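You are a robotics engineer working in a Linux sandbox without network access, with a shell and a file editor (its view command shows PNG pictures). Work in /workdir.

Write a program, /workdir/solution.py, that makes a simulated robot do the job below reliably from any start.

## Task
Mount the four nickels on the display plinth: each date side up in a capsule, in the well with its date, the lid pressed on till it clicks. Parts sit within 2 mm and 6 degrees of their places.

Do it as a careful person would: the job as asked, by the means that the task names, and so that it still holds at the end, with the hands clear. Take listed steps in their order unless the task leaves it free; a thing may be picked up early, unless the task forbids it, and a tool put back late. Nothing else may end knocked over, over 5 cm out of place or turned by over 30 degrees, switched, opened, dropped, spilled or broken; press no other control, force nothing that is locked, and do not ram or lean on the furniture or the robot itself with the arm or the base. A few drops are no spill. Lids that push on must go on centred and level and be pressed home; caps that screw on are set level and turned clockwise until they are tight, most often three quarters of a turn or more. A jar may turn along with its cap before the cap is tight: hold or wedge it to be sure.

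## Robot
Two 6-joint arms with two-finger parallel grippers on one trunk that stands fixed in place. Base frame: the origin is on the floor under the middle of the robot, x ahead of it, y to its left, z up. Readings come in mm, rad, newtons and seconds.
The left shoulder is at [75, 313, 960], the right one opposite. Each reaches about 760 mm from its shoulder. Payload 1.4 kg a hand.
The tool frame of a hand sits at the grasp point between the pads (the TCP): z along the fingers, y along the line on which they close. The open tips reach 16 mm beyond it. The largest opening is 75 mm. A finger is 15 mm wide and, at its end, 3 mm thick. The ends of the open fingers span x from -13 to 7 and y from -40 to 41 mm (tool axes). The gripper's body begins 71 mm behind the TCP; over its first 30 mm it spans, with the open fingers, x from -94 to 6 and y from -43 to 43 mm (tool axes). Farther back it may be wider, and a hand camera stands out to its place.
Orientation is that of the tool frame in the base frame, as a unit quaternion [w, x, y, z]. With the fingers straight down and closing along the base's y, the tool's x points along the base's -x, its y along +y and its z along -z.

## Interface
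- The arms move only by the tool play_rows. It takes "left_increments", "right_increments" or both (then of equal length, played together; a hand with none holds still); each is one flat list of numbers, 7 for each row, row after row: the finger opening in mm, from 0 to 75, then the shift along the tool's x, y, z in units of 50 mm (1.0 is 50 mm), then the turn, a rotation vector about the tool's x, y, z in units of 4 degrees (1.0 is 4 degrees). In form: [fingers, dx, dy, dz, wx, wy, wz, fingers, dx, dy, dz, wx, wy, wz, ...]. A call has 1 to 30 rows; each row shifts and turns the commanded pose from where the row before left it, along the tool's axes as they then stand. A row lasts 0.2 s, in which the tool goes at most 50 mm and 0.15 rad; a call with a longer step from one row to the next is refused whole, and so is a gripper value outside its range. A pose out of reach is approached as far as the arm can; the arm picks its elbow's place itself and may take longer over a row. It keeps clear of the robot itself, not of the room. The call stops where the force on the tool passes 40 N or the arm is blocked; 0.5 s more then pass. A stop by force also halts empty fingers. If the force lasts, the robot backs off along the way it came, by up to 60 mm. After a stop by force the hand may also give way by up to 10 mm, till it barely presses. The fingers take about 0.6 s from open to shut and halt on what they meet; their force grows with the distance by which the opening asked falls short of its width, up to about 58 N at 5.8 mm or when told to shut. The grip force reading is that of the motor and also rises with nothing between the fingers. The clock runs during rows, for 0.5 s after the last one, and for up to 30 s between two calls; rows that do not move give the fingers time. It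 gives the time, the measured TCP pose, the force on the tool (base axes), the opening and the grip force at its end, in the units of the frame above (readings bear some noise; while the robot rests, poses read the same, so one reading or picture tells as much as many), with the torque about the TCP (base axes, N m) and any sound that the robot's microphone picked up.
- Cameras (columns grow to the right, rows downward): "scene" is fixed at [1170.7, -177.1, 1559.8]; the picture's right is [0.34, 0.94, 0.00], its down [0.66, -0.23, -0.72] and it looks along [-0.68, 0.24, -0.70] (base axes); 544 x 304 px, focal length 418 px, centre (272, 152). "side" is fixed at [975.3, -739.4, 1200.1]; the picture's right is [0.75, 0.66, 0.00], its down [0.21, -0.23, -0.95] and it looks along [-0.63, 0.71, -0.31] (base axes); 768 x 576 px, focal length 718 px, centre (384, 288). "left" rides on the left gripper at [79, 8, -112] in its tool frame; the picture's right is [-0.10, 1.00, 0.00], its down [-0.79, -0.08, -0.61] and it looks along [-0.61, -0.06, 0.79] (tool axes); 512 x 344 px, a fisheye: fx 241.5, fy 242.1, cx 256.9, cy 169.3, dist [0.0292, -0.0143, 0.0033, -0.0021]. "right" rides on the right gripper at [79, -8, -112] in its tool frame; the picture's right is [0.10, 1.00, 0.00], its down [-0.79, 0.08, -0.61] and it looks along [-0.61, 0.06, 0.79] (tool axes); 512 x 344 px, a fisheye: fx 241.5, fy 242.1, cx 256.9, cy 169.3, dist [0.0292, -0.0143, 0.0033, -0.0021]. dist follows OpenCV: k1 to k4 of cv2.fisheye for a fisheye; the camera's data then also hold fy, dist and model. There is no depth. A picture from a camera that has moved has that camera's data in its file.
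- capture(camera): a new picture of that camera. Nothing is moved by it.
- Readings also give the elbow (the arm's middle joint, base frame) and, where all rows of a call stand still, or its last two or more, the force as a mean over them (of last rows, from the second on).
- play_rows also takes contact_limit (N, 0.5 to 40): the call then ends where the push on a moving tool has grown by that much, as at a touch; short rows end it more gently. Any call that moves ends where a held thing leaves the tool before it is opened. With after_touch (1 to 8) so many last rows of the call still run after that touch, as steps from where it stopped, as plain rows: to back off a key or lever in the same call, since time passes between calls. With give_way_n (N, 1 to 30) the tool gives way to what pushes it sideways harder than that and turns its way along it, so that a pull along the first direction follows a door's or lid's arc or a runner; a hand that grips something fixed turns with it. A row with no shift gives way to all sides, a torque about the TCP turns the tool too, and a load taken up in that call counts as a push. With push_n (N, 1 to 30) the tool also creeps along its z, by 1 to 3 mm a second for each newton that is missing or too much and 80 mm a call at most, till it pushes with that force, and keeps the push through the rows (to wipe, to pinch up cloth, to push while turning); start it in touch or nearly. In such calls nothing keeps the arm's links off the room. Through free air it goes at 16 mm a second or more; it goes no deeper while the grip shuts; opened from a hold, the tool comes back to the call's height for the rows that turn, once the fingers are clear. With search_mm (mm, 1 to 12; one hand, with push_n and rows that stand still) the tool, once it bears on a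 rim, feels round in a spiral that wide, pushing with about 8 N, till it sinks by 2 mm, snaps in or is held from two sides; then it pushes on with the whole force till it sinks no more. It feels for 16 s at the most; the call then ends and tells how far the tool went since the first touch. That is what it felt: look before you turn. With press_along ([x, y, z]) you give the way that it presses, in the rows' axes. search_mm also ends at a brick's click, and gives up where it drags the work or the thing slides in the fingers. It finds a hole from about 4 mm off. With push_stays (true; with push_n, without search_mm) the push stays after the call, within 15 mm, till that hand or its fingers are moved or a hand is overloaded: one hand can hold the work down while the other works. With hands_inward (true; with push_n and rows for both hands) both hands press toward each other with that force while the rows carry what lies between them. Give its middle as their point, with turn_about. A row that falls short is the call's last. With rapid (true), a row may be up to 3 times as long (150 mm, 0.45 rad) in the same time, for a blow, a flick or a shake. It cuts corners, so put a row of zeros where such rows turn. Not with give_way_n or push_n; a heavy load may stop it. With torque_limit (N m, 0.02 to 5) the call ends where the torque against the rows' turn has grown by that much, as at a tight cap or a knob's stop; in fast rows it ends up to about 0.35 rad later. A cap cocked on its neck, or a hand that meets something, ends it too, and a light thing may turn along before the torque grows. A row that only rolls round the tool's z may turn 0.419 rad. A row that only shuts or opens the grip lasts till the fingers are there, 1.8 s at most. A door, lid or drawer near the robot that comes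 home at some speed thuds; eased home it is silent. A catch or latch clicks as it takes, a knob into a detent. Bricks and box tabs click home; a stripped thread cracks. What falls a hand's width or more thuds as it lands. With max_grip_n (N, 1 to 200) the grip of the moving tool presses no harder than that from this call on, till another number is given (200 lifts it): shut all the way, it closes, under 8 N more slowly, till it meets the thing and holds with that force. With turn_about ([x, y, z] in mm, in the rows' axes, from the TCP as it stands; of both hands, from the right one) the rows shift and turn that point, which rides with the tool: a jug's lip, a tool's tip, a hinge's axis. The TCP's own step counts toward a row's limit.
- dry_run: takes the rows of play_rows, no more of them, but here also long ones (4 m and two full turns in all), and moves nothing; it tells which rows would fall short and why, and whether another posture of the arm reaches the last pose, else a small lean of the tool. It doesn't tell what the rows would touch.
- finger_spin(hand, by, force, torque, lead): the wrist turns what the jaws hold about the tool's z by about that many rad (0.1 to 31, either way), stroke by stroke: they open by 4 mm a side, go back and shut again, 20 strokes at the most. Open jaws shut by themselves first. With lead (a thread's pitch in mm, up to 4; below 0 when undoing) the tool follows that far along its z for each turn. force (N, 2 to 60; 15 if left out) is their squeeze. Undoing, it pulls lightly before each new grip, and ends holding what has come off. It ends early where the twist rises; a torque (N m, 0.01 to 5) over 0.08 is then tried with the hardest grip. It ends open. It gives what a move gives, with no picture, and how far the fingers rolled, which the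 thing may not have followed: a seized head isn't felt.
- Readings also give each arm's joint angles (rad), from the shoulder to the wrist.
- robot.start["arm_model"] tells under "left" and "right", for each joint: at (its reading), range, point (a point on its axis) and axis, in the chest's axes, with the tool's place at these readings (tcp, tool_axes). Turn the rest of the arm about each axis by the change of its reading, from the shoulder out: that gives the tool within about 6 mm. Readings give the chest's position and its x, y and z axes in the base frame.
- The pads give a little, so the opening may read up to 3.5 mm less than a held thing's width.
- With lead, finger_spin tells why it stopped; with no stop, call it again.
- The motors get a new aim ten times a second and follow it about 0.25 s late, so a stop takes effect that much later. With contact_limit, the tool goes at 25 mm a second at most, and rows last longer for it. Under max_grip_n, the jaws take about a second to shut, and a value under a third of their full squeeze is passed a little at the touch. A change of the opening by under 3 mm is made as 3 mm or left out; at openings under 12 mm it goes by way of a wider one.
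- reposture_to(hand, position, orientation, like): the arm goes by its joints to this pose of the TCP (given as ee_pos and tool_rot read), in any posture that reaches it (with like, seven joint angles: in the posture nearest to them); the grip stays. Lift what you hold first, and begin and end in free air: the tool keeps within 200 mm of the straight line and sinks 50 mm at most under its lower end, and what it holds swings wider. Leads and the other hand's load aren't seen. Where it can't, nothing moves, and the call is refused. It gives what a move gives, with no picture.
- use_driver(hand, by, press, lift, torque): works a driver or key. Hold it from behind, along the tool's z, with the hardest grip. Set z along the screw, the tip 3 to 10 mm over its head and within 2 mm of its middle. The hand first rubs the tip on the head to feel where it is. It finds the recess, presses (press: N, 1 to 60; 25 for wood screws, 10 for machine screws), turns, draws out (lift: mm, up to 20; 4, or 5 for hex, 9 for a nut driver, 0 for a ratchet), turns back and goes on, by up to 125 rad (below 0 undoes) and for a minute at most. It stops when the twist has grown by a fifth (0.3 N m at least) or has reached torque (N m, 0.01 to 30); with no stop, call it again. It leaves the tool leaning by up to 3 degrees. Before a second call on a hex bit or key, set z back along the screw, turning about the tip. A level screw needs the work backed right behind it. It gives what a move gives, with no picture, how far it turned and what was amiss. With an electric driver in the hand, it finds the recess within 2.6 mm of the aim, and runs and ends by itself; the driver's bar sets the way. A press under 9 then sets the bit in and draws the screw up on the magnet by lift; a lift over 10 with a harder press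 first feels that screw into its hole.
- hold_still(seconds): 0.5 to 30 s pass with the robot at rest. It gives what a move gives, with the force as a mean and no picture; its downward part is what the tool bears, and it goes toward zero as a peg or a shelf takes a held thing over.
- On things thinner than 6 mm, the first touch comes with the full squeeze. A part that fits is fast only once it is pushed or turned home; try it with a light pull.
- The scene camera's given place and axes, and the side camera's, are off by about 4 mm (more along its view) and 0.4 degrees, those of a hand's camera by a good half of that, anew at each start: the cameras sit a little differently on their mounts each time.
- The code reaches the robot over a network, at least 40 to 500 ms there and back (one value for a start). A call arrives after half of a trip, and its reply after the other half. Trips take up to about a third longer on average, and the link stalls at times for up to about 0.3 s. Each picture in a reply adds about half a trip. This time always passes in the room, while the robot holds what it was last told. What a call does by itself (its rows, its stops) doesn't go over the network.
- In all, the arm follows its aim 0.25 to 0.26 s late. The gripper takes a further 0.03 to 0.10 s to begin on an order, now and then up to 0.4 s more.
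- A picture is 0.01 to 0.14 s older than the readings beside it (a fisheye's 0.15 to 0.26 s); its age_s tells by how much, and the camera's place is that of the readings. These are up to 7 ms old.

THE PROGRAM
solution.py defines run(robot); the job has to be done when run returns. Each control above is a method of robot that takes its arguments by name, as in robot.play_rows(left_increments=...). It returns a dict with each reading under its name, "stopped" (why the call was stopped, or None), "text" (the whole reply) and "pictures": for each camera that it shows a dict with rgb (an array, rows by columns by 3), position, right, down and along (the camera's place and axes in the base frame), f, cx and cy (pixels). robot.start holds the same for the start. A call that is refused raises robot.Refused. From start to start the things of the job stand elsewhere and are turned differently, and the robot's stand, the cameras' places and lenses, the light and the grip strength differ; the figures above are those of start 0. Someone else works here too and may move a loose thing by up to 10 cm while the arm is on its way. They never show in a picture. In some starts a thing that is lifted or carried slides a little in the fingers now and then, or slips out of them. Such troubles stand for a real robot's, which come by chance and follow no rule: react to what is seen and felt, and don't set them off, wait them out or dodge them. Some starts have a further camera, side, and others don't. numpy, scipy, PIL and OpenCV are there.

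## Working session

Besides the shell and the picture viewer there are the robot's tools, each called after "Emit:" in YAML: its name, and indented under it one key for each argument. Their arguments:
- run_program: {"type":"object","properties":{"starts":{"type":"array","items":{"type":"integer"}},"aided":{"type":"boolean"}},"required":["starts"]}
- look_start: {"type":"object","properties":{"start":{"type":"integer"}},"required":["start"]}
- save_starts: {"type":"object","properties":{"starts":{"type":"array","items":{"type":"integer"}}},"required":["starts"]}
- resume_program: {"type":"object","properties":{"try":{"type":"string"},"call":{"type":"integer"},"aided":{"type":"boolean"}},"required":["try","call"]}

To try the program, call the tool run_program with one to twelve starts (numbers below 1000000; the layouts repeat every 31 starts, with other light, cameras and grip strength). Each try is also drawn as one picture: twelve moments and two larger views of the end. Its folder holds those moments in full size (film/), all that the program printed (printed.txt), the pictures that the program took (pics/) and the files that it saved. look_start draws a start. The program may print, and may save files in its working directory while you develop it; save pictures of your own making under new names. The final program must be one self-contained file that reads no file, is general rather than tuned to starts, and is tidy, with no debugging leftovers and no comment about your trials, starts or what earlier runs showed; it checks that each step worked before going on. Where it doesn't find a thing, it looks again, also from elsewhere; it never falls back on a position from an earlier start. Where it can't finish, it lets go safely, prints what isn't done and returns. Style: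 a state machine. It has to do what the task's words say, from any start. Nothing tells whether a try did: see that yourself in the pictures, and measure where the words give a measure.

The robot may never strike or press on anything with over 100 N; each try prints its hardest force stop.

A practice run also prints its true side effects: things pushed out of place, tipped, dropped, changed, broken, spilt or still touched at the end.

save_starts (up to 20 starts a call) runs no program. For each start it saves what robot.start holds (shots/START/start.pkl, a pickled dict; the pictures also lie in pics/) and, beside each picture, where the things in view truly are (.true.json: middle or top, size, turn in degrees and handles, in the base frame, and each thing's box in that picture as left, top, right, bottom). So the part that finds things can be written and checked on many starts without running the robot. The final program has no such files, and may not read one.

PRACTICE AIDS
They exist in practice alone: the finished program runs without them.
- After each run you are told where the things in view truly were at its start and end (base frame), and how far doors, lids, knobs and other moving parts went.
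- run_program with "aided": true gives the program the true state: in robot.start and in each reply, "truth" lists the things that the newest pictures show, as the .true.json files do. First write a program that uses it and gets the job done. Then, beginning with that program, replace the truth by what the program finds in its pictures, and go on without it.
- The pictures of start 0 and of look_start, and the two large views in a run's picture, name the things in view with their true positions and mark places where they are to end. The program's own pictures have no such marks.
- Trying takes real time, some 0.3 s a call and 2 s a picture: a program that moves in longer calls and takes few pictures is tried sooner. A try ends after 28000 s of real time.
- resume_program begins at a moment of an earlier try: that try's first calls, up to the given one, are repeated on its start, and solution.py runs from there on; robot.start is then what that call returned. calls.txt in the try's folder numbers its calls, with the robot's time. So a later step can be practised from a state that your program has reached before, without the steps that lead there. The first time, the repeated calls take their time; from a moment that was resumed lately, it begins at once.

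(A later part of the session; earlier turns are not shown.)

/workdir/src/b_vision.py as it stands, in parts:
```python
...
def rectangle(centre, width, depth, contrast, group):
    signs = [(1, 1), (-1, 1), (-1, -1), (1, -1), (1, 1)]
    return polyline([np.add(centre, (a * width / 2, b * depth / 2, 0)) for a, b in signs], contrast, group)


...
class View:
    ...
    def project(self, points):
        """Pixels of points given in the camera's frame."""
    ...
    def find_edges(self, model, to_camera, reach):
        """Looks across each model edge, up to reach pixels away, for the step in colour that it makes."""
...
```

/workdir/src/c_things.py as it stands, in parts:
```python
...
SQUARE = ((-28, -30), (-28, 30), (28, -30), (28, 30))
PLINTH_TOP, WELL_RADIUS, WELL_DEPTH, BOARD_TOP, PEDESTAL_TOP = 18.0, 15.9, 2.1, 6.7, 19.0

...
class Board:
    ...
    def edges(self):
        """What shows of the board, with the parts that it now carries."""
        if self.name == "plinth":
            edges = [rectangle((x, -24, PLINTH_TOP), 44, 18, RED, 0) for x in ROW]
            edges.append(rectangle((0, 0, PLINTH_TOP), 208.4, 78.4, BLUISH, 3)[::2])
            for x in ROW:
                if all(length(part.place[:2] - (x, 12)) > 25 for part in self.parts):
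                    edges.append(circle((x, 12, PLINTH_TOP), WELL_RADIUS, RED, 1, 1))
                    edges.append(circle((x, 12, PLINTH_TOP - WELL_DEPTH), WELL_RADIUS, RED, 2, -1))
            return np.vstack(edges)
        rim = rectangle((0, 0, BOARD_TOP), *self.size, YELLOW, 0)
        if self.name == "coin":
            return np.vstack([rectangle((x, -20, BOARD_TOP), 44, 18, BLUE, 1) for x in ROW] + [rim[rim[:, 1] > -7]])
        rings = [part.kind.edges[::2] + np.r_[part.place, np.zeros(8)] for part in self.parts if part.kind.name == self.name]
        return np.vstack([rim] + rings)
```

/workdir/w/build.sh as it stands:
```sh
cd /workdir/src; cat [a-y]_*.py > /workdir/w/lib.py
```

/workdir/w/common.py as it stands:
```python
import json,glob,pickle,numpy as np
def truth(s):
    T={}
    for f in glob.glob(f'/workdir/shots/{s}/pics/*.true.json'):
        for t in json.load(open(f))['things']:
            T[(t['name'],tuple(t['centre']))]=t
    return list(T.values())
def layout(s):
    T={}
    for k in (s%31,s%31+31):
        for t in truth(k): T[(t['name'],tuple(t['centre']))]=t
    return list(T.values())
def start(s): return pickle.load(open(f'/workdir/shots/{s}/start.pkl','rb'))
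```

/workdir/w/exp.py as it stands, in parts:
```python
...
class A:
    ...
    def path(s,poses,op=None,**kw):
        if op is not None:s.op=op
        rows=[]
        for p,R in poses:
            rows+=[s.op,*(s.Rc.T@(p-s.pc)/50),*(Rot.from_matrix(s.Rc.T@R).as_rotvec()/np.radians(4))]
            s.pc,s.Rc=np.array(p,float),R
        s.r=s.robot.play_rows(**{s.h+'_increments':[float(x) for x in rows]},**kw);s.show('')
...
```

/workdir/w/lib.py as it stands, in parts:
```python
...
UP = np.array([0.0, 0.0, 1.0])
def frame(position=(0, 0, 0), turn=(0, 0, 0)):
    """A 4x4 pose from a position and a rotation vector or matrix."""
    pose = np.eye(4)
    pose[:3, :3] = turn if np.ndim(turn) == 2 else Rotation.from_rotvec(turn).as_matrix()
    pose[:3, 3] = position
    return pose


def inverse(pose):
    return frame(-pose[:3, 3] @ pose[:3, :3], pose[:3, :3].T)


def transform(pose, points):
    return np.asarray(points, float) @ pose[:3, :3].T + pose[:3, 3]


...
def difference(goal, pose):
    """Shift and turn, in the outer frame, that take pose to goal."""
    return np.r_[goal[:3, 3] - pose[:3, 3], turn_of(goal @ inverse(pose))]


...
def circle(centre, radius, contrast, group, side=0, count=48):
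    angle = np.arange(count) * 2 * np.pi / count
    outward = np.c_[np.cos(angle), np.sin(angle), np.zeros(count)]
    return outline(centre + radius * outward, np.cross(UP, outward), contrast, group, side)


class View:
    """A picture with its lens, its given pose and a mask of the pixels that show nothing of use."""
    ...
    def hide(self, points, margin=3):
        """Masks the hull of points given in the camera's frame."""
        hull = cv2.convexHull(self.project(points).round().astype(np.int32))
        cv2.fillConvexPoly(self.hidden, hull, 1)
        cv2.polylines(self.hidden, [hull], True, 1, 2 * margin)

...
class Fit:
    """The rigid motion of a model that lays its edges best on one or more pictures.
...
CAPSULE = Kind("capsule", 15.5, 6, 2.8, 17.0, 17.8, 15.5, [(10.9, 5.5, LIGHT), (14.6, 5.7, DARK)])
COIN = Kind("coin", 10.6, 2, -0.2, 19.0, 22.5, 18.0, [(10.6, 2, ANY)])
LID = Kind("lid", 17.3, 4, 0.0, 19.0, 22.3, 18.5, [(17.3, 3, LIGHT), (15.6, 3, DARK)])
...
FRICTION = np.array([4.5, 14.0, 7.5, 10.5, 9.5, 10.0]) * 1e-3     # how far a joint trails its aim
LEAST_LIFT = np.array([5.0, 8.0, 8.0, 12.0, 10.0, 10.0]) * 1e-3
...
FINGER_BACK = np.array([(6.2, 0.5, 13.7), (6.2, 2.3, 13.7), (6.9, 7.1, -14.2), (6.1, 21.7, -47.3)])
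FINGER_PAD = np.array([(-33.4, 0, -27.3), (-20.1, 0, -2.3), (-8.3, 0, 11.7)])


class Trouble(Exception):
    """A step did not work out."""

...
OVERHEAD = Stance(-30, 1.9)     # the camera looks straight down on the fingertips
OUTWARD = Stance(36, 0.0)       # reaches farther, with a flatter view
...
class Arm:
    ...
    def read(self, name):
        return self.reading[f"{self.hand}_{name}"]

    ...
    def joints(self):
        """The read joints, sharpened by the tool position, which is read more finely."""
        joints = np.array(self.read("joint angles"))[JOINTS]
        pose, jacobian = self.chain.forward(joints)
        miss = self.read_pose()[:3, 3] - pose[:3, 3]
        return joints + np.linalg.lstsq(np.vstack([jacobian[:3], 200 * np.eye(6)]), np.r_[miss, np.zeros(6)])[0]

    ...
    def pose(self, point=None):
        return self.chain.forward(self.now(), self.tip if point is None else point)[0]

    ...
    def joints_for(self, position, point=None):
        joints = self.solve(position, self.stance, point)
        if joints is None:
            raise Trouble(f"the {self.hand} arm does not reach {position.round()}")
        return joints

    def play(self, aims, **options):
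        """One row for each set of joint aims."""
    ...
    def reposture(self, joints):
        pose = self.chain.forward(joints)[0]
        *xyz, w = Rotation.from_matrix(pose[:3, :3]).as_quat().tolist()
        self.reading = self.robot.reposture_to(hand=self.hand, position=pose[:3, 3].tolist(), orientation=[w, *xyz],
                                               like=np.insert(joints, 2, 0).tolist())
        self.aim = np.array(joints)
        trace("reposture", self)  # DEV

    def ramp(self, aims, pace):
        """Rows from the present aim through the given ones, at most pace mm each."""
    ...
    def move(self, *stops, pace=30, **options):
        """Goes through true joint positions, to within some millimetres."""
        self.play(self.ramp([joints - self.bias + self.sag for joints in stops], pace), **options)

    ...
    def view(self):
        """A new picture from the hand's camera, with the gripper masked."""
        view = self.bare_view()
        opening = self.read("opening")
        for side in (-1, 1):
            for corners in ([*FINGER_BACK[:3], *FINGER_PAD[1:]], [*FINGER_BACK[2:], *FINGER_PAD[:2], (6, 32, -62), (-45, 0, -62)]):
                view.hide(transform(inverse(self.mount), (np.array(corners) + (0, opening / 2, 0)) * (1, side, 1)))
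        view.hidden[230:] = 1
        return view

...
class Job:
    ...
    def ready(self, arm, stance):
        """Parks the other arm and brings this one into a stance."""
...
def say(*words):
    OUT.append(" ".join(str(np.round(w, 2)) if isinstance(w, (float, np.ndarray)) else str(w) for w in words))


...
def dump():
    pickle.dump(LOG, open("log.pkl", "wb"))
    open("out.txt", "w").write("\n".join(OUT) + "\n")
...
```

View /workdir/w/m.png

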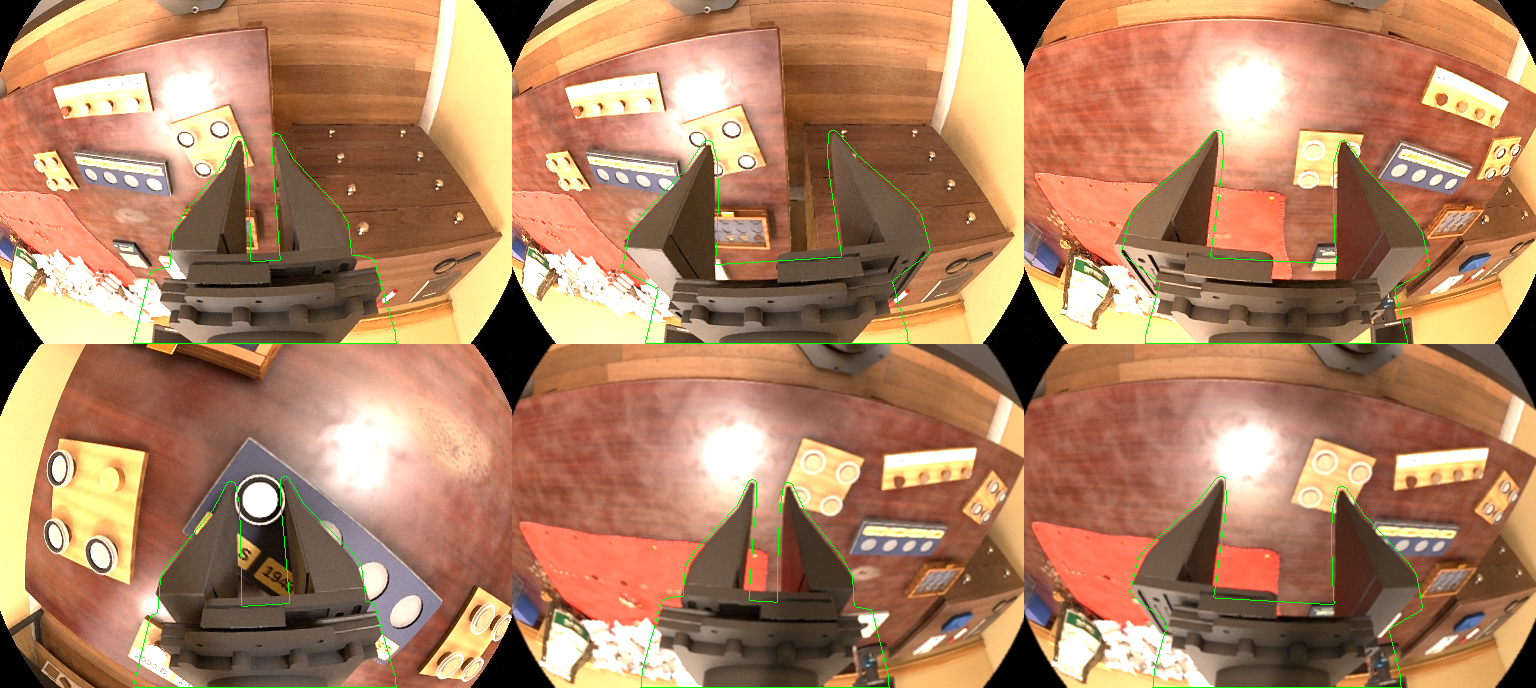

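```bash
cd /workdir; python - <<'E'
import re
s=open('src/e_arm.py').read()
s=s.replace('''FINGER_PAD = np.array([(-33.4, 0, -27.3), (-20.1, 0, -2.3), (-8.3, 0, 11.7)])
''','''FINGER_PAD = np.array([(-33.4, 0, -27.3), (-20.1, 0, -2.3), (-8.3, 0, 11.7)])
FINGER_HULLS = [np.vstack([FINGER_BACK[:3], FINGER_PAD[1:]]),
                np.vstack([FINGER_BACK[2:], FINGER_PAD[:2], [(6, 24, -56), (4, 22, -72), (-45, 0, -72)]])]
BODY_HULL = [(x, y, z) for x, z in ((2, -72), (-12, -58), (2, -100), (-5, -135)) for y in (-41, 41)]
''')
s=s.replace('''        opening = self.read("opening")
        for side in (-1, 1):
            for corners in ([*FINGER_BACK[:3], *FINGER_PAD[1:]], [*FINGER_BACK[2:], *FINGER_PAD[:2], (6, 32, -62), (-45, 0, -62)]):
                view.hide(transform(inverse(self.mount), (np.array(corners) + (0, opening / 2, 0)) * (1, side, 1)))
        view.hidden[230:] = 1
''','''        fingers = [(hull + (0, self.read("opening") / 2, 0)) * (1, side, 1) for hull in FINGER_HULLS for side in (-1, 1)]
        for hull in fingers + [BODY_HULL]:
            view.hide(transform(inverse(self.mount), hull))
''')
open('src/e_arm.py','w').write(s)
E
sh w/build.sh
cat > w/off.py <<'E'
# offline helpers on logged runs
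import sys,glob,pickle;sys.path.insert(0,'/workdir/w')
from lib import *
def load(run): return pickle.load(open(glob.glob(f'/workdir/runs/{run}*')[0]+'/log.pkl','rb'))
def masked(e,held=None,level=None):
    v=View(list(e['reply']['pictures'].values())[0])
    for hull in [(h+(0,e['opening']/2,0))*(1,s,1) for h in FINGER_HULLS for s in(-1,1)]+[BODY_HULL]: v.hide(transform(inverse(e['mount']),hull))
    if held: v.hide(transform(inverse(e['mount'])@frame(held[1],level),{'capsule':CAPSULE,'coin':COIN,'lid':LID}[held[0]].hull()))
    return v
def pairs(L):
    out={}
    for e in L:
        if e['kind']=='picture': p=e
        if e['kind']=='locate': out[p['n']]=(p,e)
    return out
def draw(v,fit,k=0,sc=3,box=None):
    im=cv2.resize(np.clip(v.lens['rgb'][...,::-1]*1.0,0,255).astype(np.uint8),None,fx=sc,fy=sc,interpolation=cv2.INTER_CUBIC)
    px,out,st,vis=fit.found[k]
    for p,o,s,w,r in zip(px,out,st,vis,fit.residual):
        if w: cv2.circle(im,tuple(((p+o*r+.5)*sc).round().astype(int).tolist()),1,(0,255,0) if abs(r)<.7 and s>0 else (0,0,255),-1)
    return im if box is None else im[box[0]*sc:box[1]*sc,box[2]*sc:box[3]*sc]
E
cat > w/t2.py <<'E'
from off import *
for run in('012_start22','012_start1'):
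  L=load(run)
  for n,(p,e) in pairs(L).items():
    if e['board']!='plinth':continue
    v=masked(p,e['held'] and (e['held'],e['held_at']),OVERHEAD.level)
    cam=e['tool']@e['mount'];tip=transform(inverse(e['pose']),transform(e['tool'],OVERHEAD.tip))
    E=e['edges'];res=[]
    for name,sel in(('all',E[:,10]<9),('no outline',E[:,10]!=3)):
        f=Fit([(v,E[sel],inverse(cam)@e['pose'])],[4,4,4,.02,.02,.02],(9,7,5,3,2,2),tip)
        t=transform(inverse(f.motion),tip)
        res+=[f.count,round(f.share,2),t,f.state[6:10]]
    print(n,*res)
E
cd w; python t2.py
```

```text
11 193 0.87 [-83.45   4.63  62.8 ] [ 0.12 -0.02  0.04 -0.29] 145 0.97 [-83.38   4.2   60.95] [ 0.1  -0.03 -0.08  0.  ]
12 187 0.87 [-74.35  13.3   28.06] [ 0.07 -0.04  0.03 -0.28] 141 1.0 [-73.93  12.69  26.12] [ 0.02 -0.04 -0.1   0.  ]
13 185 0.84 [-73.61  13.01  20.55] [ 0.09 -0.06  0.03 -0.3 ] 143 0.99 [-73.14  12.54  18.85] [ 0.   -0.07 -0.09  0.  ]
14 181 0.83 [-74.02  13.62  20.45] [ 0.11 -0.05  0.03 -0.29] 136 0.97 [-73.5   13.06  18.53] [-0.   -0.05 -0.09  0.  ]
15 178 0.83 [-74.42  13.57  20.3 ] [ 0.07 -0.05  0.04 -0.28] 139 0.99 [-73.89  12.96  18.46] [-0.   -0.05 -0.09  0.  ]
16 182 0.83 [-75.54  12.44  19.38] [ 0.09 -0.04  0.02 -0.25] 144 1.0 [-75.    11.9   17.64] [ 0.01 -0.06 -0.09  0.  ]
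17 172 0.81 [-74.05  14.11  20.28] [ 0.08 -0.06  0.03 -0.27] 139 1.0 [-73.54  13.53  18.48] [-0.01 -0.06 -0.1   0.  ]
18 184 0.84 [-75.49  12.36  19.35] [ 0.09 -0.04  0.01 -0.26] 144 0.99 [-74.96  11.79  17.71] [-0.01 -0.06 -0.1   0.  ]
19 204 0.89 [-77.91   7.15  43.33] [ 0.12 -0.03  0.03 -0.31] 153 1.0 [-77.71   6.53  41.85] [ 0.07 -0.05 -0.09  0.  ]
20 206 0.92 [-78.06   6.94  49.1 ] [ 0.16 -0.04  0.04 -0.32] 144 0.98 [-77.86   6.21  47.41] [ 0.09 -0.06 -0.08  0.  ]
9 252 0.91 [-74.73   7.07  64.35] [ 0.13 -0.01 -0.02 -0.34] 198 0.98 [-74.65   6.78  63.13] [ 0.11 -0.01 -0.1   0.  ]
10 234 0.82 [-75.3   13.25  30.29] [ 0.08 -0.02 -0.06 -0.29] 202 1.0 [-75.14  13.02  29.65] [ 0.06 -0.03 -0.13  0.  ]
11 241 0.8 [-76.32  11.88  21.3 ] [ 0.08 -0.02 -0.06 -0.31] 215 1.0 [-76.09  11.65  20.52] [ 0.06 -0.02 -0.14  0.  ]
12 249 0.83 [-75.94  11.61  20.9 ] [ 0.1  -0.03 -0.05 -0.31] 214 0.99 [-75.62  11.3   19.84] [ 0.07 -0.05 -0.13  0.  ]
13 270 0.88 [-79.75   6.16  46.96] [ 0.16 -0.03 -0.04 -0.36] 218 0.98 [-79.58   5.62  45.7 ] [ 0.12 -0.01 -0.12  0.  ]
14 240 0.89 [-77.74   8.49  56.46] [ 0.16 -0.02  0.01 -0.34] 186 0.99 [-77.54   7.88  55.12] [ 0.11 -0.01 -0.09  0.  ]
15 222 0.83 [-76.18  13.16  27.32] [ 0.1  -0.05 -0.   -0.3 ] 188 0.99 [-75.94  12.74  26.24] [ 0.05 -0.06 -0.09  0.  ]
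16 228 0.81 [-77.55  12.33  19.88] [ 0.1  -0.04 -0.02 -0.28] 195 0.98 [-77.21  12.    18.92] [ 0.06 -0.07 -0.09  0.  ]
17 221 0.79 [-75.32  11.96  19.86] [ 0.11 -0.03  0.   -0.3 ] 192 0.96 [-74.94  11.6   18.74] [ 0.05 -0.06 -0.1   0.  ]
18 233 0.83 [-74.76  11.76  20.33] [ 0.13 -0.05 -0.   -0.31] 195 0.98 [-74.41  11.32  19.02] [ 0.07 -0.07 -0.09  0.  ]
19 224 0.81 [-74.39  12.39  19.86] [ 0.08 -0.07 -0.01 -0.3 ] 192 0.97 [-74.06  12.06  18.84] [ 0.04 -0.07 -0.1   0.  ]
20 224 0.8 [-75.29  12.03  19.99] [ 0.1  -0.03  0.   -0.29] 192 0.96 [-74.91  11.67  18.87] [ 0.05 -0.06 -0.09  0.  ]
21 223 0.79 [-76.09  11.79  19.83] [ 0.09 -0.03 -0.   -0.29] 193 0.96 [-75.81  11.51  18.97] [ 0.04 -0.05 -0.09  0.  ]
22 209 0.76 [-75.19  12.88  19.66] [ 0.08 -0.05 -0.02 -0.28] 190 0.98 [-74.92  12.62  18.87] [ 0.04 -0.07 -0.11  0.  ]
23 210 0.75 [-75.85  13.06  19.8 ] [ 0.08 -0.03 -0.01 -0.28] 191 0.97 [-75.47  12.73  18.8 ] [ 0.04 -0.06 -0.1   0.  ]
24 211 0.77 [-75.59  12.41  19.55] [ 0.08 -0.03 -0.01 -0.27] 190 0.98 [-75.27  12.15  18.75] [ 0.04 -0.05 -0.1   0.  ]
25 221 0.82 [-75.03  14.27  20.07] [ 0.11 -0.07  0.   -0.3 ] 187 0.98 [-74.69  13.86  18.96] [ 0.05 -0.09 -0.09  0.  ]
```

```bash
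cd /workdir/w; cat > t3.py <<'E'
from off import *
for run in('012_start22','012_start1'):
  L=load(run)
  for n,(p,e) in list(pairs(L).items())[::2]:
    if e['board']!='plinth':continue
    v=masked(p,e['held'] and (e['held'],e['held_at']),OVERHEAD.level)
    cam=e['tool']@e['mount'];tip=transform(inverse(e['pose']),transform(e['tool'],OVERHEAD.tip))
    E=e['edges']
    f=Fit([(v,E[E[:,10]!=3],inverse(cam)@e['pose'])],[4,4,4,.02,.02,.02],(9,7,5,3,2,2),tip)
    T=inverse(cam)@e['pose']@f.motion;res=[]
    for con in(BLUISH,BLUE):
      O=rectangle((0,0,18),208.4,78.4,con,3);px,out,st,vis=v.find_edges(O,T,4)
      nrm=np.cross(O[:,3:6],UP);p0=v.project(transform(T,O[:,:3]));p1=v.project(transform(T,O[:,:3]+nrm))
      d=((px-p0)*out).sum(1)/((p1-p0)*out).sum(1)
      for k in((1,0),(-1,0),(0,1),(0,-1)):
        s=(nrm[:,:2]@k>.9)&(st>0)
        res.append('%5.2f(%.2f,%2d)'%(np.median(d[s]),np.std(d[s]),s.sum()) if s.sum()>3 else ' '*14)
      res.append('|')
    print(n,inverse(T)[:3,3].round(),*res)
E
python t3.py
```

```text
12 [-77.  24. 180.] -0.78(0.27,27) -1.22(0.15,31) -1.12(0.17,83) -1.43(0.22,12) | -1.02(0.44,27)  0.01(0.09,31)  0.42(0.16,77) -0.82(1.24, 5) |
14 [-77.  25. 173.] -0.71(0.26,27) -1.20(0.13,31) -1.11(0.17,83) -1.67(0.25, 8) | -0.88(0.35,27) -0.01(0.07,31)  0.40(0.20,81) -0.81(1.00, 6) |
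16 [-78.  24. 172.] -0.74(0.38,28) -1.23(0.15,31) -1.07(0.22,83) -1.76(0.26, 7) | -1.03(0.48,28)  0.04(0.11,31)  0.41(0.16,77) -0.85(0.13, 5) |
18 [-78.  24. 172.] -0.71(0.39,28) -1.17(0.13,31) -1.14(0.18,83) -1.73(0.13, 7) | -1.09(0.50,28)  0.02(0.11,31)  0.39(0.24,77) -0.82(0.62, 4) |
20 [-79.  21. 201.] -0.95(0.41,28) -0.91(0.12,17) -1.07(0.18,83) -1.49(0.13,28) | -1.18(0.62,28)  0.43(0.13,17)  0.50(0.12,79)  0.63(1.13,11) |
10 [-74.  24. 178.] -0.99(0.51,31) -0.74(0.27,22) -1.04(0.19,83) -1.51(0.28,28) | -1.32(0.55,31)  0.17(0.61,22)  0.41(0.17,64) -0.93(0.74,20) |
12 [-74.  24. 168.] -1.13(0.48,31) -0.93(0.16,24) -1.09(0.19,83) -1.50(0.16,23) | -1.32(0.54,31)  0.05(0.10,24)  0.36(0.26,67) -1.07(0.25,23) |
14 [-75.  22. 203.] -1.02(0.42,31) -0.90(0.20,16) -1.04(0.22,83) -1.47(0.20,37) | -1.23(0.52,31)  0.40(0.15,16)  0.55(0.45,62) -0.48(0.48,18) |
16 [-76.  26. 167.] -0.95(0.49,31) -0.92(0.17,11) -1.02(0.23,83) -1.56(0.47,30) | -1.24(0.57,31)  0.11(0.08,11)  0.38(0.29,72) -1.14(1.07,25) |
18 [-73.  25. 167.] -1.13(0.52,31) -0.94(0.39,14) -1.01(0.19,83) -1.55(0.27,33) | -1.25(0.57,31)  0.12(0.11,14)  0.43(0.24,69) -1.07(0.95,26) |
20 [-74.  25. 167.] -1.05(0.57,31) -0.89(0.15,12) -1.11(0.22,83) -1.60(0.38,30) | -1.35(0.61,31)  0.03(0.13,12)  0.40(0.22,69) -1.08(0.87,22) |
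22 [-75.  26. 167.] -1.17(0.52,31) -1.00(0.20,12) -1.10(0.20,83) -1.60(0.30,27) | -1.27(0.62,31)  0.06(0.13,12)  0.41(0.17,71) -1.24(1.00,25) |
24 [-76.  26. 167.] -1.08(0.55,31) -1.05(0.07,12) -1.13(0.17,83) -1.65(0.27,27) | -1.28(0.66,31) -0.02(0.09,12)  0.37(0.18,71) -1.19(1.09,24) |
```

```bash
cd /workdir/w; cat > t4.py <<'E'
from off import *
for run in('012_start22','012_start1','011_start1'):
  L=load(run)
  for n,(p,e) in list(pairs(L).items()):
    if e['board']=='plinth':continue
    v=masked(p)
    cam=e['tool']@e['mount'];tip=transform(inverse(e['pose']),transform(e['tool'],OVERHEAD.tip))
    E=e['edges']
    f=Fit([(v,E[E[:,10]!=0],inverse(cam)@e['pose'])],[4,4,4,.02,.02,.02],(9,7,5,3,2,2),tip)
    g=Fit([(v,E,inverse(cam)@e['pose'])],[4,4,4,.02,.02,.02],(9,7,5,3,2,2),tip)
    T=inverse(cam)@e['pose']@f.motion;res=[]
    for con in(YELLOW,LIGHT):
      O=rectangle((0,0,BOARD_TOP),*Board(e['board']).size,con,3);px,out,st,vis=v.find_edges(O,T,4)
      nrm=np.cross(O[:,3:6],UP);p0=v.project(transform(T,O[:,:3]));p1=v.project(transform(T,O[:,:3]+nrm))
      d=((px-p0)*out).sum(1)/((p1-p0)*out).sum(1)
      for k in((1,0),(-1,0),(0,1),(0,-1)):
        s=(nrm[:,:2]@k>.9)&(st>0)
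        res.append('%5.2f(%.2f)'%(np.median(d[s]),np.std(d[s])) if s.sum()>3 else ' '*11)
      res.append('|')
    print(n,e['board'][:3],f.count,(f.state-g.state)[:3],inverse(T)[:3,3].round(),*res)
E
python t4.py
```

```text
6 cap 131 [ 0.74 -0.07 -0.28] [-20. -43. 201.]  1.09(0.28) -0.05(0.22)  0.59(0.56)  0.43(0.13) |  0.89(0.21) -0.19(0.47) -0.37(0.51)  0.21(0.21) |
7 cap 134 [ 0.06  0.04 -0.44] [-29. -43. 184.]  0.32(0.30)  0.16(0.23)  0.76(0.47)  0.17(0.10) |  0.25(0.50)  0.28(0.39)  0.23(0.17)  0.05(0.13) |
8 cap 123 [ 0.06  0.08 -0.49] [-29. -43. 173.]  0.34(0.31)  0.30(0.19)  0.57(0.34)  0.26(0.09) |  0.23(0.68)  0.30(0.42)  0.28(0.25)  0.14(0.13) |
9 cap 129 [ 0.06  0.09 -0.47] [-30. -43. 176.]  0.23(0.31)  0.24(0.18)  0.65(0.49)  0.22(0.10) |  0.17(0.66)  0.28(0.55)  0.29(0.25)  0.08(0.11) |
10 cap 126 [ 0.04  0.08 -0.45] [-28. -44. 174.]  0.28(0.28)  0.30(0.20)  0.81(0.51)  0.16(0.11) |  0.23(0.65)  0.23(0.41)  0.30(0.34)  0.05(0.13) |
6 cap 22 [5.65 2.66 1.91] [-17. -42. 200.] -3.96(0.08)  3.39(2.04)                         |              0.18(1.65)                         |
7 cap 127 [ 0.06  0.1  -0.53] [-27. -44. 177.]  0.26(0.28)  0.26(0.14)  0.38(0.34)  0.25(0.08) |  0.21(0.53)  0.21(0.13)  0.30(0.18)  0.15(0.06) |
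8 cap 126 [ 0.06  0.07 -0.53] [-26. -43. 169.]  0.23(0.26)  0.35(0.11)  0.50(0.26)  0.17(0.10) |  0.18(0.61)  0.25(0.18)  0.43(0.30)  0.04(0.08) |Traceback (most recent call last):
  File "/workdir/w/t4.py", line 8, in <module>
    E=e['edges']
      ~^^^^^^^^^
KeyError: 'edges'
```

```bash
cd /workdir; sed -i 's/208.4, 78.4, BLUISH, 3)\[::2\])/206.3, 76.2, BLUISH, 3)[::2])/; s/= 18.0, 15.9, 2.1, 6.7, 19.0/= 18.0, 15.9, 2.1, 7.0, 19.0/' src/c_things.py; sh w/build.sh
cat > solution.py <<'E'
import sys; sys.path.insert(0,'/workdir/w')
from lib import *
import traceback
rad=np.radians
def run(robot):
    try: main(robot)
    except Exception: say(traceback.format_exc());print(traceback.format_exc()[-600:])
    finally: dump()
def main(robot):
    J=Job(robot);a,b=J.arms
    rng=np.random.default_rng(0);R={}
    for arm,st,pos in((a,OVERHEAD,(490,80,860.)),(b,OUTWARD,(640,-120,860.))):
        arm.reposture(arm.joints_for(np.array([300,300*arm.side,950.])))
        J.ready(arm,st);pos=np.array(pos);arm.move(arm.joints_for(pos))
        way=np.array([1,-1,-1,1,arm.side,arm.side])
        def lift(p,h): return way*(np.maximum(way*(arm.joints_for(p+h*UP)-arm.joints_for(p)),LEAST_LIFT*h/5)+2*FRICTION)
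        S={'cur':lambda p,g:arm.ramp([g+lift(p,5)],12)+list(np.linspace(g+lift(p,5),g,8)),
           'big4':lambda p,g:arm.ramp([g+lift(p,10)],12)+list(np.linspace(g+lift(p,10),g,5)),
           'step':lambda p,g:[g+lift(p,5)]*3+[g]*2,
           'slow':lambda p,g:arm.ramp([g+lift(p,5)],12)+list(np.linspace(g+lift(p,5),g,20)),
           'ease':lambda p,g:arm.ramp([g+lift(p,8)],12)+[g+lift(p,8)*k for k in(1,.7,.45,.27,.14,.06,.02,0)],
           'dith':lambda p,g:[g+way*FRICTION*(1+(-1)**k*1.8*(1-k/20)) for k in range(21)],
           'dith2':lambda p,g:[g+way*FRICTION*(1+(-1)**(k//2)*1.6*(1-k/28)) for k in range(29)]}
        for name,f in S.items():
            lag=[];miss=[]
            for i in range(9):
                p=pos+rng.uniform(-1.5,1.5,3);q=arm.joints_for(p);g=q-way*FRICTION
                arm.play(f(p,g));lag.append(1e3*(g-arm.joints()));miss.append(arm.pose()[:3,3]-p)
            lag=np.array(lag)[1:];miss=np.array(miss)[1:];R[arm.hand,name]=(lag,miss)
            say('RES',arm.hand,name,'lag',lag.mean(0).round(1),'sd',lag.std(0).round(1),'tip',miss.mean(0).round(1),'sd',miss.std(0))
    pickle.dump(R,open('R.pkl','wb'))
E
```

```text
(no output)
```

Emit:
run_program:
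  starts: [22,1]

```text
start 22: the program ran to its end; ended at 536 s after 135 calls; force stops 0; side effects: none; picture: runs/013_start22/film.png
truly, at the start (base frame, mm): display plinth middle [464.0, 5.0, 769.0], turned -101.0 degrees; coin capsule middle [381.0, 225.0, 780.0], turned -77.0 degrees; old nickel middle [325.0, 48.0, 780.0], turned -125.0 degrees; coin capsule middle [394.0, 170.0, 780.0], turned -77.0 degrees; dark war nickel middle [317.0, -52.0, 780.0], turned -100.0 degrees; coin capsule middle [440.0, 238.0, 780.0], turned -77.0 degrees; shiny nickel middle [329.0, 98.0, 780.0], turned -75.0 degrees; coin capsule middle [452.0, 184.0, 780.0], turned -77.0 degrees; modern nickel middle [321.0, -2.0, 780.0], turned -50.0 degrees; capsule lid middle [427.0, -179.0, 781.0], turned -88.0 degrees; capsule lid middle [429.0, -235.0, 781.0], turned -88.0 degrees; capsule lid middle [487.0, -178.0, 781.0], turned -88.0 degrees; capsule lid middle [489.0, -234.0, 781.0], turned -88.0 degrees; find board middle [311.0, 24.0, 769.0], turned -95.0 degrees; capsule board middle [417.0, 204.0, 768.0], turned -77.0 degrees; lid board middle [458.0, -206.0, 771.0], turned -88.0 degrees
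truly, at the end (base frame, mm): display plinth middle [464.0, 5.0, 769.0], turned -101.0 degrees; coin capsule middle [381.0, 225.0, 780.0], turned -77.0 degrees; old nickel middle [325.0, 48.0, 780.0], turned -125.0 degrees; coin capsule middle [394.0, 170.0, 780.0], turned -77.0 degrees; dark war nickel middle [317.0, -52.0, 780.0], turned -100.0 degrees; coin capsule middle [440.0, 238.0, 780.0], turned -77.0 degrees; shiny nickel middle [329.0, 98.0, 780.0], turned -75.0 degrees; coin capsule middle [452.0, 184.0, 780.0], turned -77.0 degrees; modern nickel middle [321.0, -2.0, 780.0], turned -50.0 degrees; capsule lid middle [427.0, -179.0, 781.0], turned -88.0 degrees; capsule lid middle [429.0, -235.0, 781.0], turned -88.0 degrees; capsule lid middle [487.0, -178.0, 781.0], turned -88.0 degrees; capsule lid middle [489.0, -234.0, 781.0], turned -88.0 degrees; scale power button middle [728.0, -102.0, 775.0], slid to -0.0 (shut 0.0, open 2.0); scale tare button middle [728.0, -158.0, 775.0], slid to -0.0 (shut 0.0, open 2.0); pocket scale middle [780.0, -130.0, 767.0], turned -90.0 degrees
truly, parts that move: coin case lid turns from 0 (shut) to 105 (open) degrees: -0 at the start, -0 to -0 on the way, -0 at the end; scale pan slides from 0 (shut) to 3 (open) mm: 0 at the start, 0 to 0 on the way, 0 at the end; microscope power button slides from 0 (shut) to 2 (open) mm: -0 at the start, -0 to -0 on the way, -0 at the end; scale power button slides from 0 (shut) to 2 (open) mm: -0 at the start, -0 to -0 on the way, -0 at the end; scale tare button slides from 0 (shut) to 2 (open) mm: -0 at the start, -0 to -0 on the way, -0 at the end

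start 1: the program ran to its end; ended at 506 s after 135 calls; force stops 0; side effects: none; picture: runs/013_start1/film.png
truly, at the start (base frame, mm): display plinth middle [489.0, -5.0, 769.0], turned -90.0 degrees; coin capsule middle [351.0, 230.0, 780.0], turned -107.0 degrees; old nickel middle [334.0, 20.0, 780.0], turned -104.0 degrees; coin capsule middle [334.0, 176.0, 780.0], turned -107.0 degrees; dark war nickel middle [362.0, -76.0, 780.0], turned -79.0 degrees; coin capsule middle [408.0, 212.0, 780.0], turned -107.0 degrees; shiny nickel middle [321.0, 68.0, 780.0], turned -54.0 degrees; coin capsule middle [391.0, 158.0, 780.0], turned -107.0 degrees; modern nickel middle [348.0, -28.0, 780.0], turned -29.0 degrees; capsule lid middle [359.0, -171.0, 781.0], turned -101.0 degrees; capsule lid middle [348.0, -226.0, 781.0], turned -101.0 degrees; capsule lid middle [418.0, -182.0, 781.0], turned -101.0 degrees; capsule lid middle [407.0, -237.0, 781.0], turned -101.0 degrees; lid board middle [383.0, -204.0, 771.0], turned -101.0 degrees; find board middle [330.0, -7.0, 769.0], turned -74.0 degrees; capsule board middle [371.0, 194.0, 768.0], turned -107.0 degrees
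truly, at the end (base frame, mm): display plinth middle [489.0, -5.0, 769.0], turned -90.0 degrees; coin capsule middle [351.0, 230.0, 780.0], turned -107.0 degrees; old nickel middle [334.0, 20.0, 780.0], turned -104.0 degrees; coin capsule middle [334.0, 176.0, 780.0], turned -107.0 degrees; dark war nickel middle [362.0, -76.0, 780.0], turned -79.0 degrees; coin capsule middle [408.0, 212.0, 780.0], turned -107.0 degrees; shiny nickel middle [321.0, 68.0, 780.0], turned -54.0 degrees; coin capsule middle [391.0, 158.0, 780.0], turned -107.0 degrees; modern nickel middle [348.0, -28.0, 780.0], turned -29.0 degrees; capsule lid middle [359.0, -171.0, 781.0], turned -101.0 degrees; capsule lid middle [348.0, -226.0, 781.0], turned -101.0 degrees; capsule lid middle [418.0, -182.0, 781.0], turned -101.0 degrees; capsule lid middle [407.0, -237.0, 781.0], turned -101.0 degrees; scale power button middle [728.0, -102.0, 775.0], slid to -0.0 (shut 0.0, open 2.0); scale tare button middle [728.0, -158.0, 775.0], slid to -0.0 (shut 0.0, open 2.0); pocket scale middle [780.0, -130.0, 767.0], turned -90.0 degrees
truly, parts that move: coin case lid turns from 0 (shut) to 105 (open) degrees: -0 at the start, -0 to -0 on the way, -0 at the end; scale pan slides from 0 (shut) to 3 (open) mm: 0 at the start, 0 to 0 on the way, 0 at the end; scale power button slides from 0 (shut) to 2 (open) mm: -0 at the start, -0 to -0 on the way, -0 at the end; scale tare button slides from 0 (shut) to 2 (open) mm: -0 at the start, -0 to -0 on the way, -0 at the end
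```

```bash
cd /workdir; grep -h RES runs/013*/out.txt
```

```text
RES left cur lag [ -5.1  13.2  11.7 -11.7  -9.6  -8.5] sd [1.3 1.2 3.  2.4 2.7 1.8] tip [ 0.6 -0.9  0.8] sd [0.55 0.66 0.56]
RES left big4 lag [ -6.9  11.8  14.5 -16.8  -9.5 -11.2] sd [1.6 3.3 5.7 5.2 1.9 2.3] tip [-0.1 -1.4  0.7] sd [0.56 0.55 0.92]
RES left step lag [ -6.2  13.5  16.6 -18.5  -8.1  -9.8] sd [2.  3.2 5.7 4.8 2.2 3.7] tip [ 0.3 -1.6  1.8] sd [0.6  1.   1.47]
RES left slow lag [ -6.3  17.  -16.1  13.6 -12.7  -3.7] sd [ 0.9  2.  11.5 10.5  2.3  2. ] tip [-1.4  0.6 -3.8] sd [0.89 0.93 2.31]
RES left ease lag [ -6.5  16.3 -29.8  26.7 -12.4   1.3] sd [1.1 1.9 2.8 3.4 2.4 3. ] tip [-2.5  1.4 -7.3] sd [0.59 0.63 1.02]
RES left dith lag [ -6.1  17.5 -21.5  11.2  -9.8  -2.6] sd [1.4 1.5 4.7 3.  1.2 2.4] tip [-3.2  1.7 -5.5] sd [0.91 0.74 0.79]
RES left dith2 lag [ -5.8  15.  -13.    1.8  -5.   -5. ] sd [0.3 1.3 2.6 1.8 1.5 1.9] tip [-3.2  1.1 -5.2] sd [0.49 0.59 0.76]
RES right cur lag [ -4.3  20.9 -10.5   0.    7.1   7.6] sd [0.6 4.  8.5 5.  1.9 1.9] tip [-0.9 -0.8 -1.3] sd [0.68 0.52 1.96]
RES right big4 lag [ -4.3  25.6 -10.9   1.1  10.4   6.5] sd [1.1 2.6 5.8 4.5 1.9 1.6] tip [-0.5  0.1  1.4] sd [0.24 0.85 1.65]
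RES right step lag [ -4.2  19.2 -14.7   8.1   6.4   8.1] sd [ 1.2  8.8 15.5  9.3  2.2  2.3] tip [-0.2 -0.7 -2.9] sd [0.97 0.71 3.24]
RES right slow lag [ -8.4  37.1 -48.5  25.    7.8   4. ] sd [ 1.8  5.  10.5  8.3  1.6  2. ] tip [-3.3  1.4 -2.8] sd [0.8  1.25 1.27]
RES right ease lag [-12.4  48.5 -73.8  42.8   8.3   2.2] sd [0.5 3.8 5.2 3.5 1.5 1. ] tip [-5.   3.6 -3.4] sd [0.59 0.49 1.3 ]
RES right dith lag [-12.6  45.4 -71.3  35.4   9.8   6.3] sd [0.9 3.8 7.1 4.3 1.3 1.5] tip [-6.4  3.3 -5.1] sd [0.83 0.63 2.54]
RES right dith2 lag [-11.9  43.6 -61.1  27.4   9.2   6.2] sd [1.2 4.  7.2 5.5 1.5 1.4] tip [-5.9  3.  -3.4] sd [0.84 0.71 1.99]
RES left cur lag [-4.7 12.6 10.2 -9.  -7.9 -6.5] sd [1.1 2.5 2.9 4.1 3.2 2.1] tip [ 0.7 -1.   0. ] sd [0.26 0.39 0.81]
RES left big4 lag [ -6.3  12.9  14.5 -16.9  -6.9  -8.3] sd [1.4 3.  1.5 3.2 2.6 2.4] tip [-0.1 -1.6  0.9] sd [0.43 0.33 1.36]
RES left step lag [ -4.3  16.2  17.5 -18.1  -4.6  -6.1] sd [1.1 2.4 5.7 5.4 1.9 1.9] tip [ 1.  -1.7  2.9] sd [0.89 0.86 1.75]
RES left slow lag [ -5.7  14.5 -14.6  10.9 -12.   -3.5] sd [ 0.5  3.3 11.1 12.8  1.7  3.7] tip [-1.6  1.  -4.7] sd [0.46 0.58 2.21]
RES left ease lag [ -6.5  17.9 -30.9  26.6 -13.1  -0. ] sd [1.7 1.7 3.1 3.6 3.6 2.8] tip [-2.6  1.6 -6.8] sd [0.36 0.48 0.87]
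RES left dith lag [ -4.6  19.  -21.9  11.7  -9.4  -2.4] sd [1.4 2.1 4.5 3.8 2.5 3.4] tip [-2.8  2.2 -5. ] sd [0.49 0.41 0.8 ]
RES left dith2 lag [ -4.   18.1 -17.5   7.6  -5.6  -1. ] sd [0.8 1.7 2.6 2.4 1.9 2. ] tip [-2.6  1.7 -4.8] sd [0.6  0.6  1.21]
RES right cur lag [ -4.   21.  -10.1   3.4   7.    6.7] sd [ 1.1  4.  10.   7.   1.3  1.1] tip [-0.  -0.6 -0.7] sd [0.54 0.62 1.15]
RES right big4 lag [ -5.7  26.5 -13.5   4.2   7.3   7.8] sd [1.7 3.2 6.4 3.6 3.2 2.7] tip [-0.4  0.3  1.3] sd [0.68 0.55 0.92]
RES right step lag [ -4.7  28.4 -20.8  11.2   4.9   6.9] sd [ 1.   7.3 16.5  8.8  2.8  2.7] tip [-0.  -0.6  0.6] sd [1.61 0.47 1.99]
RES right slow lag [ -7.8  41.3 -53.4  30.1   8.4   4.5] sd [ 1.8  6.4 15.6  9.8  1.5  2.6] tip [-2.8  1.3 -1.6] sd [1.46 1.13 1.49]
RES right ease lag [-12.8  48.6 -71.3  43.8   8.    3.7] sd [0.9 2.5 5.6 3.3 1.8 1.4] tip [-4.1  4.  -2.3] sd [0.55 0.42 0.94]
RES right dith lag [-12.1  47.6 -75.   42.4  11.2   6.5] sd [0.9 1.8 8.  6.4 1.2 0.9] tip [-5.4  3.6 -4.4] sd [0.87 0.45 1.92]
RES right dith2 lag [-11.2  41.5 -59.7  31.3  11.7   5.9] sd [1.  1.3 4.  3.5 1.4 1. ] tip [-4.8  3.4 -3.6] sd [0.96 0.53 1.2 ]
```

```bash
cd /workdir; ls runs/013_start22; sed -n 5,7p runs/013_start22/calls.txt | cut -c1-900; python - <<'E'
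import pickle,numpy as np
np.set_printoptions(precision=1,suppress=True,linewidth=200)
R=pickle.load(open('runs/013_start22/R.pkl','rb'))
for k in(('left','cur'),('left','step'),('left','slow'),('left','ease'),('right','slow')): print(k);print(np.c_[R[k][0],R[k][1]])
E
```

```text
R.pkl
calls.txt
film
film.png
log.pkl
out.txt
pics
printed.txt
solution.py
5 14.9 s play_rows
6 17.8 s play_rows
7 20.7 s play_rows
('left', 'cur')
[[ -5.8  10.    9.   -4.1  -8.9  -4.1   0.8  -1.8  -1.2]
 [ -4.3  11.1   8.8  -5.3  -8.8  -4.1   1.   -1.   -0.8]
 [ -6.1  13.    7.   -6.1 -13.7  -9.    0.5  -0.7   0.1]
 [ -3.3  14.3   6.3  -5.5  -6.7  -6.    0.7  -0.4  -0.3]
 [ -4.1   9.   15.1 -12.1  -6.8  -7.9   1.   -1.2  -0.5]
 [ -3.5  15.1  13.5 -16.6  -3.7  -8.1   0.3  -0.8   1.2]
 [ -4.   16.6   9.7 -11.   -3.7  -3.9   0.4  -1.2   1.1]
 [ -6.1  12.   12.  -11.3 -10.7  -9.    0.5  -1.2   0.5]]
('left', 'step')
[[ -3.9  17.   17.4 -18.7  -1.9  -8.1   0.7  -1.8   2.9]
 [ -2.8  16.5  13.6 -16.   -3.5  -6.    0.7  -0.8   1.9]
 [ -4.8  18.   18.5 -21.6  -9.1  -9.1   0.9  -1.1   4.3]
 [ -5.6  12.1  12.2 -12.1  -3.7  -7.9   0.   -1.8  -0.3]
 [ -4.2  18.7   9.9  -9.6  -5.2  -4.1   0.9  -1.5   2.3]
 [ -6.1  18.9  19.3 -16.3  -4.9  -4.    1.5  -3.3   4.7]
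 [ -4.   13.1  19.3 -26.   -4.9  -5.9  -0.   -0.6   1.7]
 [ -2.7  14.9  29.8 -24.3  -4.   -4.    3.   -2.6   5.4]]
('left', 'slow')
[[ -5.1   7.3   1.8  -9.1 -10.7  -8.1  -1.6   1.2  -4.4]
 [ -6.   17.9  -5.2   1.7 -10.8  -6.   -0.8  -0.   -1.1]
 [ -6.5  17.1  -7.6   3.4 -11.8  -8.   -1.2   0.2  -1.9]
 [ -6.3  13.4  -9.6   5.2 -13.6  -4.   -1.4   0.8  -3.9]
 [ -5.2  11.8 -16.   11.1 -10.7  -2.   -2.1   1.5  -6.4]
 [ -5.8  14.4 -19.6  17.4 -15.8  -4.   -1.5   1.6  -5.4]
 [ -5.9  16.6 -26.5  22.9 -11.7   3.   -2.3   1.3  -6.5]
 [ -5.1  17.2 -34.2  34.3 -10.7   1.   -2.1   1.5  -8. ]]
('left', 'ease')
[[ -7.3  16.5 -32.3  28.7 -18.   -2.1  -2.7   2.1  -7.1]
 [ -7.6  18.3 -32.8  28.6 -15.7  -2.   -2.8   1.6  -6.8]
 [ -2.4  15.6 -32.6  30.7  -6.7   5.9  -2.2   2.4  -8.9]
 [ -7.1  17.9 -29.9  26.2 -15.7  -2.   -2.4   1.6  -6.3]
 [ -6.4  18.2 -28.2  24.2  -9.2   0.9  -2.7   1.   -6.5]
 [ -8.1  18.4 -32.8  25.  -16.1  -2.   -3.5   1.9  -6.9]
 [ -5.6  21.6 -34.1  30.3 -11.8   3.   -2.4   1.7  -6.1]
 [ -7.3  16.8 -24.1  19.1 -12.   -1.9  -2.6   0.9  -5.9]]
('right', 'slow')
[[ -4.5  33.4 -33.   19.2   7.5   7.   -0.5  -0.4   0. ]
 [ -6.4  34.5 -33.2  16.1   7.5   7.   -1.5   0.5   0.3]
 [ -6.7  42.6 -53.8  32.    7.6   6.9  -2.    0.6  -0.7]
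 [ -7.4  40.8 -51.2  28.3   6.3   7.   -2.4   0.6  -1.2]
 [ -8.6  41.9 -59.8  28.2   7.4   3.   -4.8   1.1  -3.8]
 [ -9.3  38.7 -56.   34.5   9.4   1.   -3.1   2.6  -3.6]
 [ -9.9  42.9 -53.9  31.9   9.5   1.   -3.    2.9  -0.7]
 [ -9.8  55.7 -86.   50.6  11.5   3.   -5.2   2.5  -2.7]]
```

```bash
cd /workdir; cat > w/t5.py <<'E'
import sys;sys.path.insert(0,'/workdir');sys.path.insert(0,'/workdir/w')
import lib,solution,pickle,numpy as np,os
from lib import *
from common import start
R=pickle.load(open('/workdir/runs/013_start22/R.pkl','rb'))
os.chdir('/tmp')
class Fake:
    def __init__(s,dec): s.start=start(22);s.dec=dec;s.T={};s.E={};s.log={'left':[],'right':[]}
    def reposture_to(s,hand,position,orientation,like):
        w,*x=orientation;s.T[hand]=frame(position,Rotation.from_quat([*x,w]).as_matrix());s.E[hand]=s.T[hand].copy();return s.start
    def play_rows(s,**k):
        (n,r),=k.items();h=n.split('_')[0]
        for row in np.reshape(r,(-1,7)):
            q=np.round(row,s.dec);s.T[h]=s.T[h]@frame(q[1:4]*50,q[4:]*np.radians(4));s.E[h]=s.E[h]@frame(row[1:4]*50,row[4:]*np.radians(4))
        s.log[h].append(difference(s.T[h],s.E[h])[:3]);return s.start
lib.trace=lambda *a:None
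obs=np.vstack([R['left',k][1].mean(0) for k in('cur','big4','step','slow','ease','dith','dith2')]);print(obs.T)
for dec in(2,3,4):
    f=Fake(dec);solution.main(f);d=np.array(f.log['left'])[-63:].reshape(7,9,3)[:,1:].mean(1);print(dec);print(d.T)
E
python w/t5.py
```

```text
[[ 0.65 -0.06  0.97 -1.62 -2.64 -2.76 -2.6 ]
 [-1.03 -1.56 -1.68  1.03  1.64  2.25  1.69]
 [ 0.03  0.87  2.88 -4.7  -6.82 -4.97 -4.76]]
2
[[ -3.    -8.35  -8.57  -0.33   3.15   8.29  11.87]
 [  4.74   7.58   7.99 -10.17 -10.13  -4.32  -4.64]
 [  9.38   9.09  10.53  34.29  40.71  43.77  39.94]]
3
[[ 0.1   0.22  0.33  1.27  1.18  0.86  1.24]
 [-0.03 -0.33 -0.43 -1.01 -1.21 -1.01 -1.1 ]
 [-0.22 -0.41 -0.2   1.95  2.21  1.87  1.76]]
4
[[-0.01 -0.03 -0.04 -0.04 -0.04 -0.05 -0.08]
 [-0.01 -0.03 -0.05 -0.05 -0.05 -0.05 -0.09]
 [ 0.01  0.02  0.04  0.04  0.02  0.01 -0.01]]
```

```bash
cd /workdir; python - <<'E'
import pickle,numpy as np,cv2
im=np.full((900,1500,3),255,np.uint8)
for s,th in((22,2),(1,1)):
  R=pickle.load(open(f'runs/013_start{s}/R.pkl','rb'))
  for r,h in enumerate(('left','right')):
    M=np.vstack([R[h,k][1] for k in('cur','big4','step','slow','ease','dith','dith2')])
    for c,col in enumerate(((0,0,255),(0,160,0),(255,0,0))):
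        cv2.polylines(im,[np.c_[20+np.arange(len(M))*26,200+r*450-M[:,c]*25].astype(np.int32)],False,col,th,cv2.LINE_AA)
    cv2.line(im,(0,200+r*450),(1500,200+r*450),(0,0,0))
for k in range(8):cv2.line(im,(7+k*8*26,0),(7+k*8*26,900),(180,180,180))
cv2.imwrite('w/m.png',im)
E
grep -v "^RES" runs/013_start22/out.txt | cut -c1-170 | sed -n '66,72p;93,99p'
```

```text
  play l 262.2 tip [486.51  83.78 853.54] lag [  1.6   2.3 -28.2  19.6   5.7   9. ] F [-1.2, 1.7, -1.3] op 74.9 0.1 
  reposture r 263.7 tip [ 302.84 -300.04  950.02] lag [ -5.9 -10.7  11.3  -0.7 -10.2  -9. ] F [2.9, 0.9, 1.6] op 74.9 0.0 
  play l 265.2 tip [451.67 102.79 844.52] lag [  3.8 -18.   -6.1  10.4   5.4   8. ] F [2.1, -2.7, -1.2] op 74.9 0.0 
  play l 267.2 tip [449.58 106.41 896.55] lag [  5.2 -14.5 -28.6  25.2   5.5  11. ] F [-0.4, 1.7, -1.6] op 74.9 0.0 
  play l 273.2 tip [253.37 323.44 956.31] lag [  5.5 -12.4  -3.6  18.4  -5.8  26.2] F [2.2, 0.0, 0.9] op 74.9 0.0 
  play r 275.5 tip [ 480.15 -301.58  896.05] lag [  2.7  11.9   8.1 -13.6  -2.    3. ] F [-1.9, 0.0, 0.9] op 74.9 0.1 
  play r 278.2 tip [ 642.76 -122.17  869.87] lag [ 4.8 11.4 10.8 -6.8  1.8  5. ] F [-0.6, -0.6, 0.8] op 74.9 0.1 
  play r 337.3 tip [ 638.89 -120.1   858.77] lag [ -6.   41.3 -50.5  28.5   7.3   3. ] F [1.3, 1.7, 0.7] op 74.9 0.1 
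  play r 339.3 tip [ 640.33 -120.1   859.94] lag [ -4.4  28.6 -21.5   6.4   6.3   8. ] F [-2.9, -0.4, 0.0] op 74.9 0.0 
  play r 341.3 tip [ 642.26 -119.49  860.79] lag [-3.6 22.1 -6.1  9.1  4.5  8. ] F [1.6, 0.6, 1.7] op 74.9 0.1 
  play r 343.2 tip [ 642.91 -119.27  865.44] lag [-3.9 25.  -2.3  3.8  6.3  7. ] F [0.5, 0.9, 1.1] op 74.9 0.1 
  play r 345.1 tip [ 639.41 -120.34  857.9 ] lag [ -5.1  22.2 -14.4   6.5   0.3   7. ] F [2.7, 0.4, 0.9] op 74.9 0.0 
  play r 347.1 tip [ 640.26 -120.58  862.27] lag [ -5.5  25.9 -10.5   5.    2.4   7. ] F [1.5, -0.2, 1.7] op 74.9 0.0 
  play r 349.0 tip [ 638.3  -121.39  856.69] lag [ -3.2  22.4 -16.3   6.7   9.4  12. ] F [-5.8, -1.6, 0.7] op 74.9 0.1 
```

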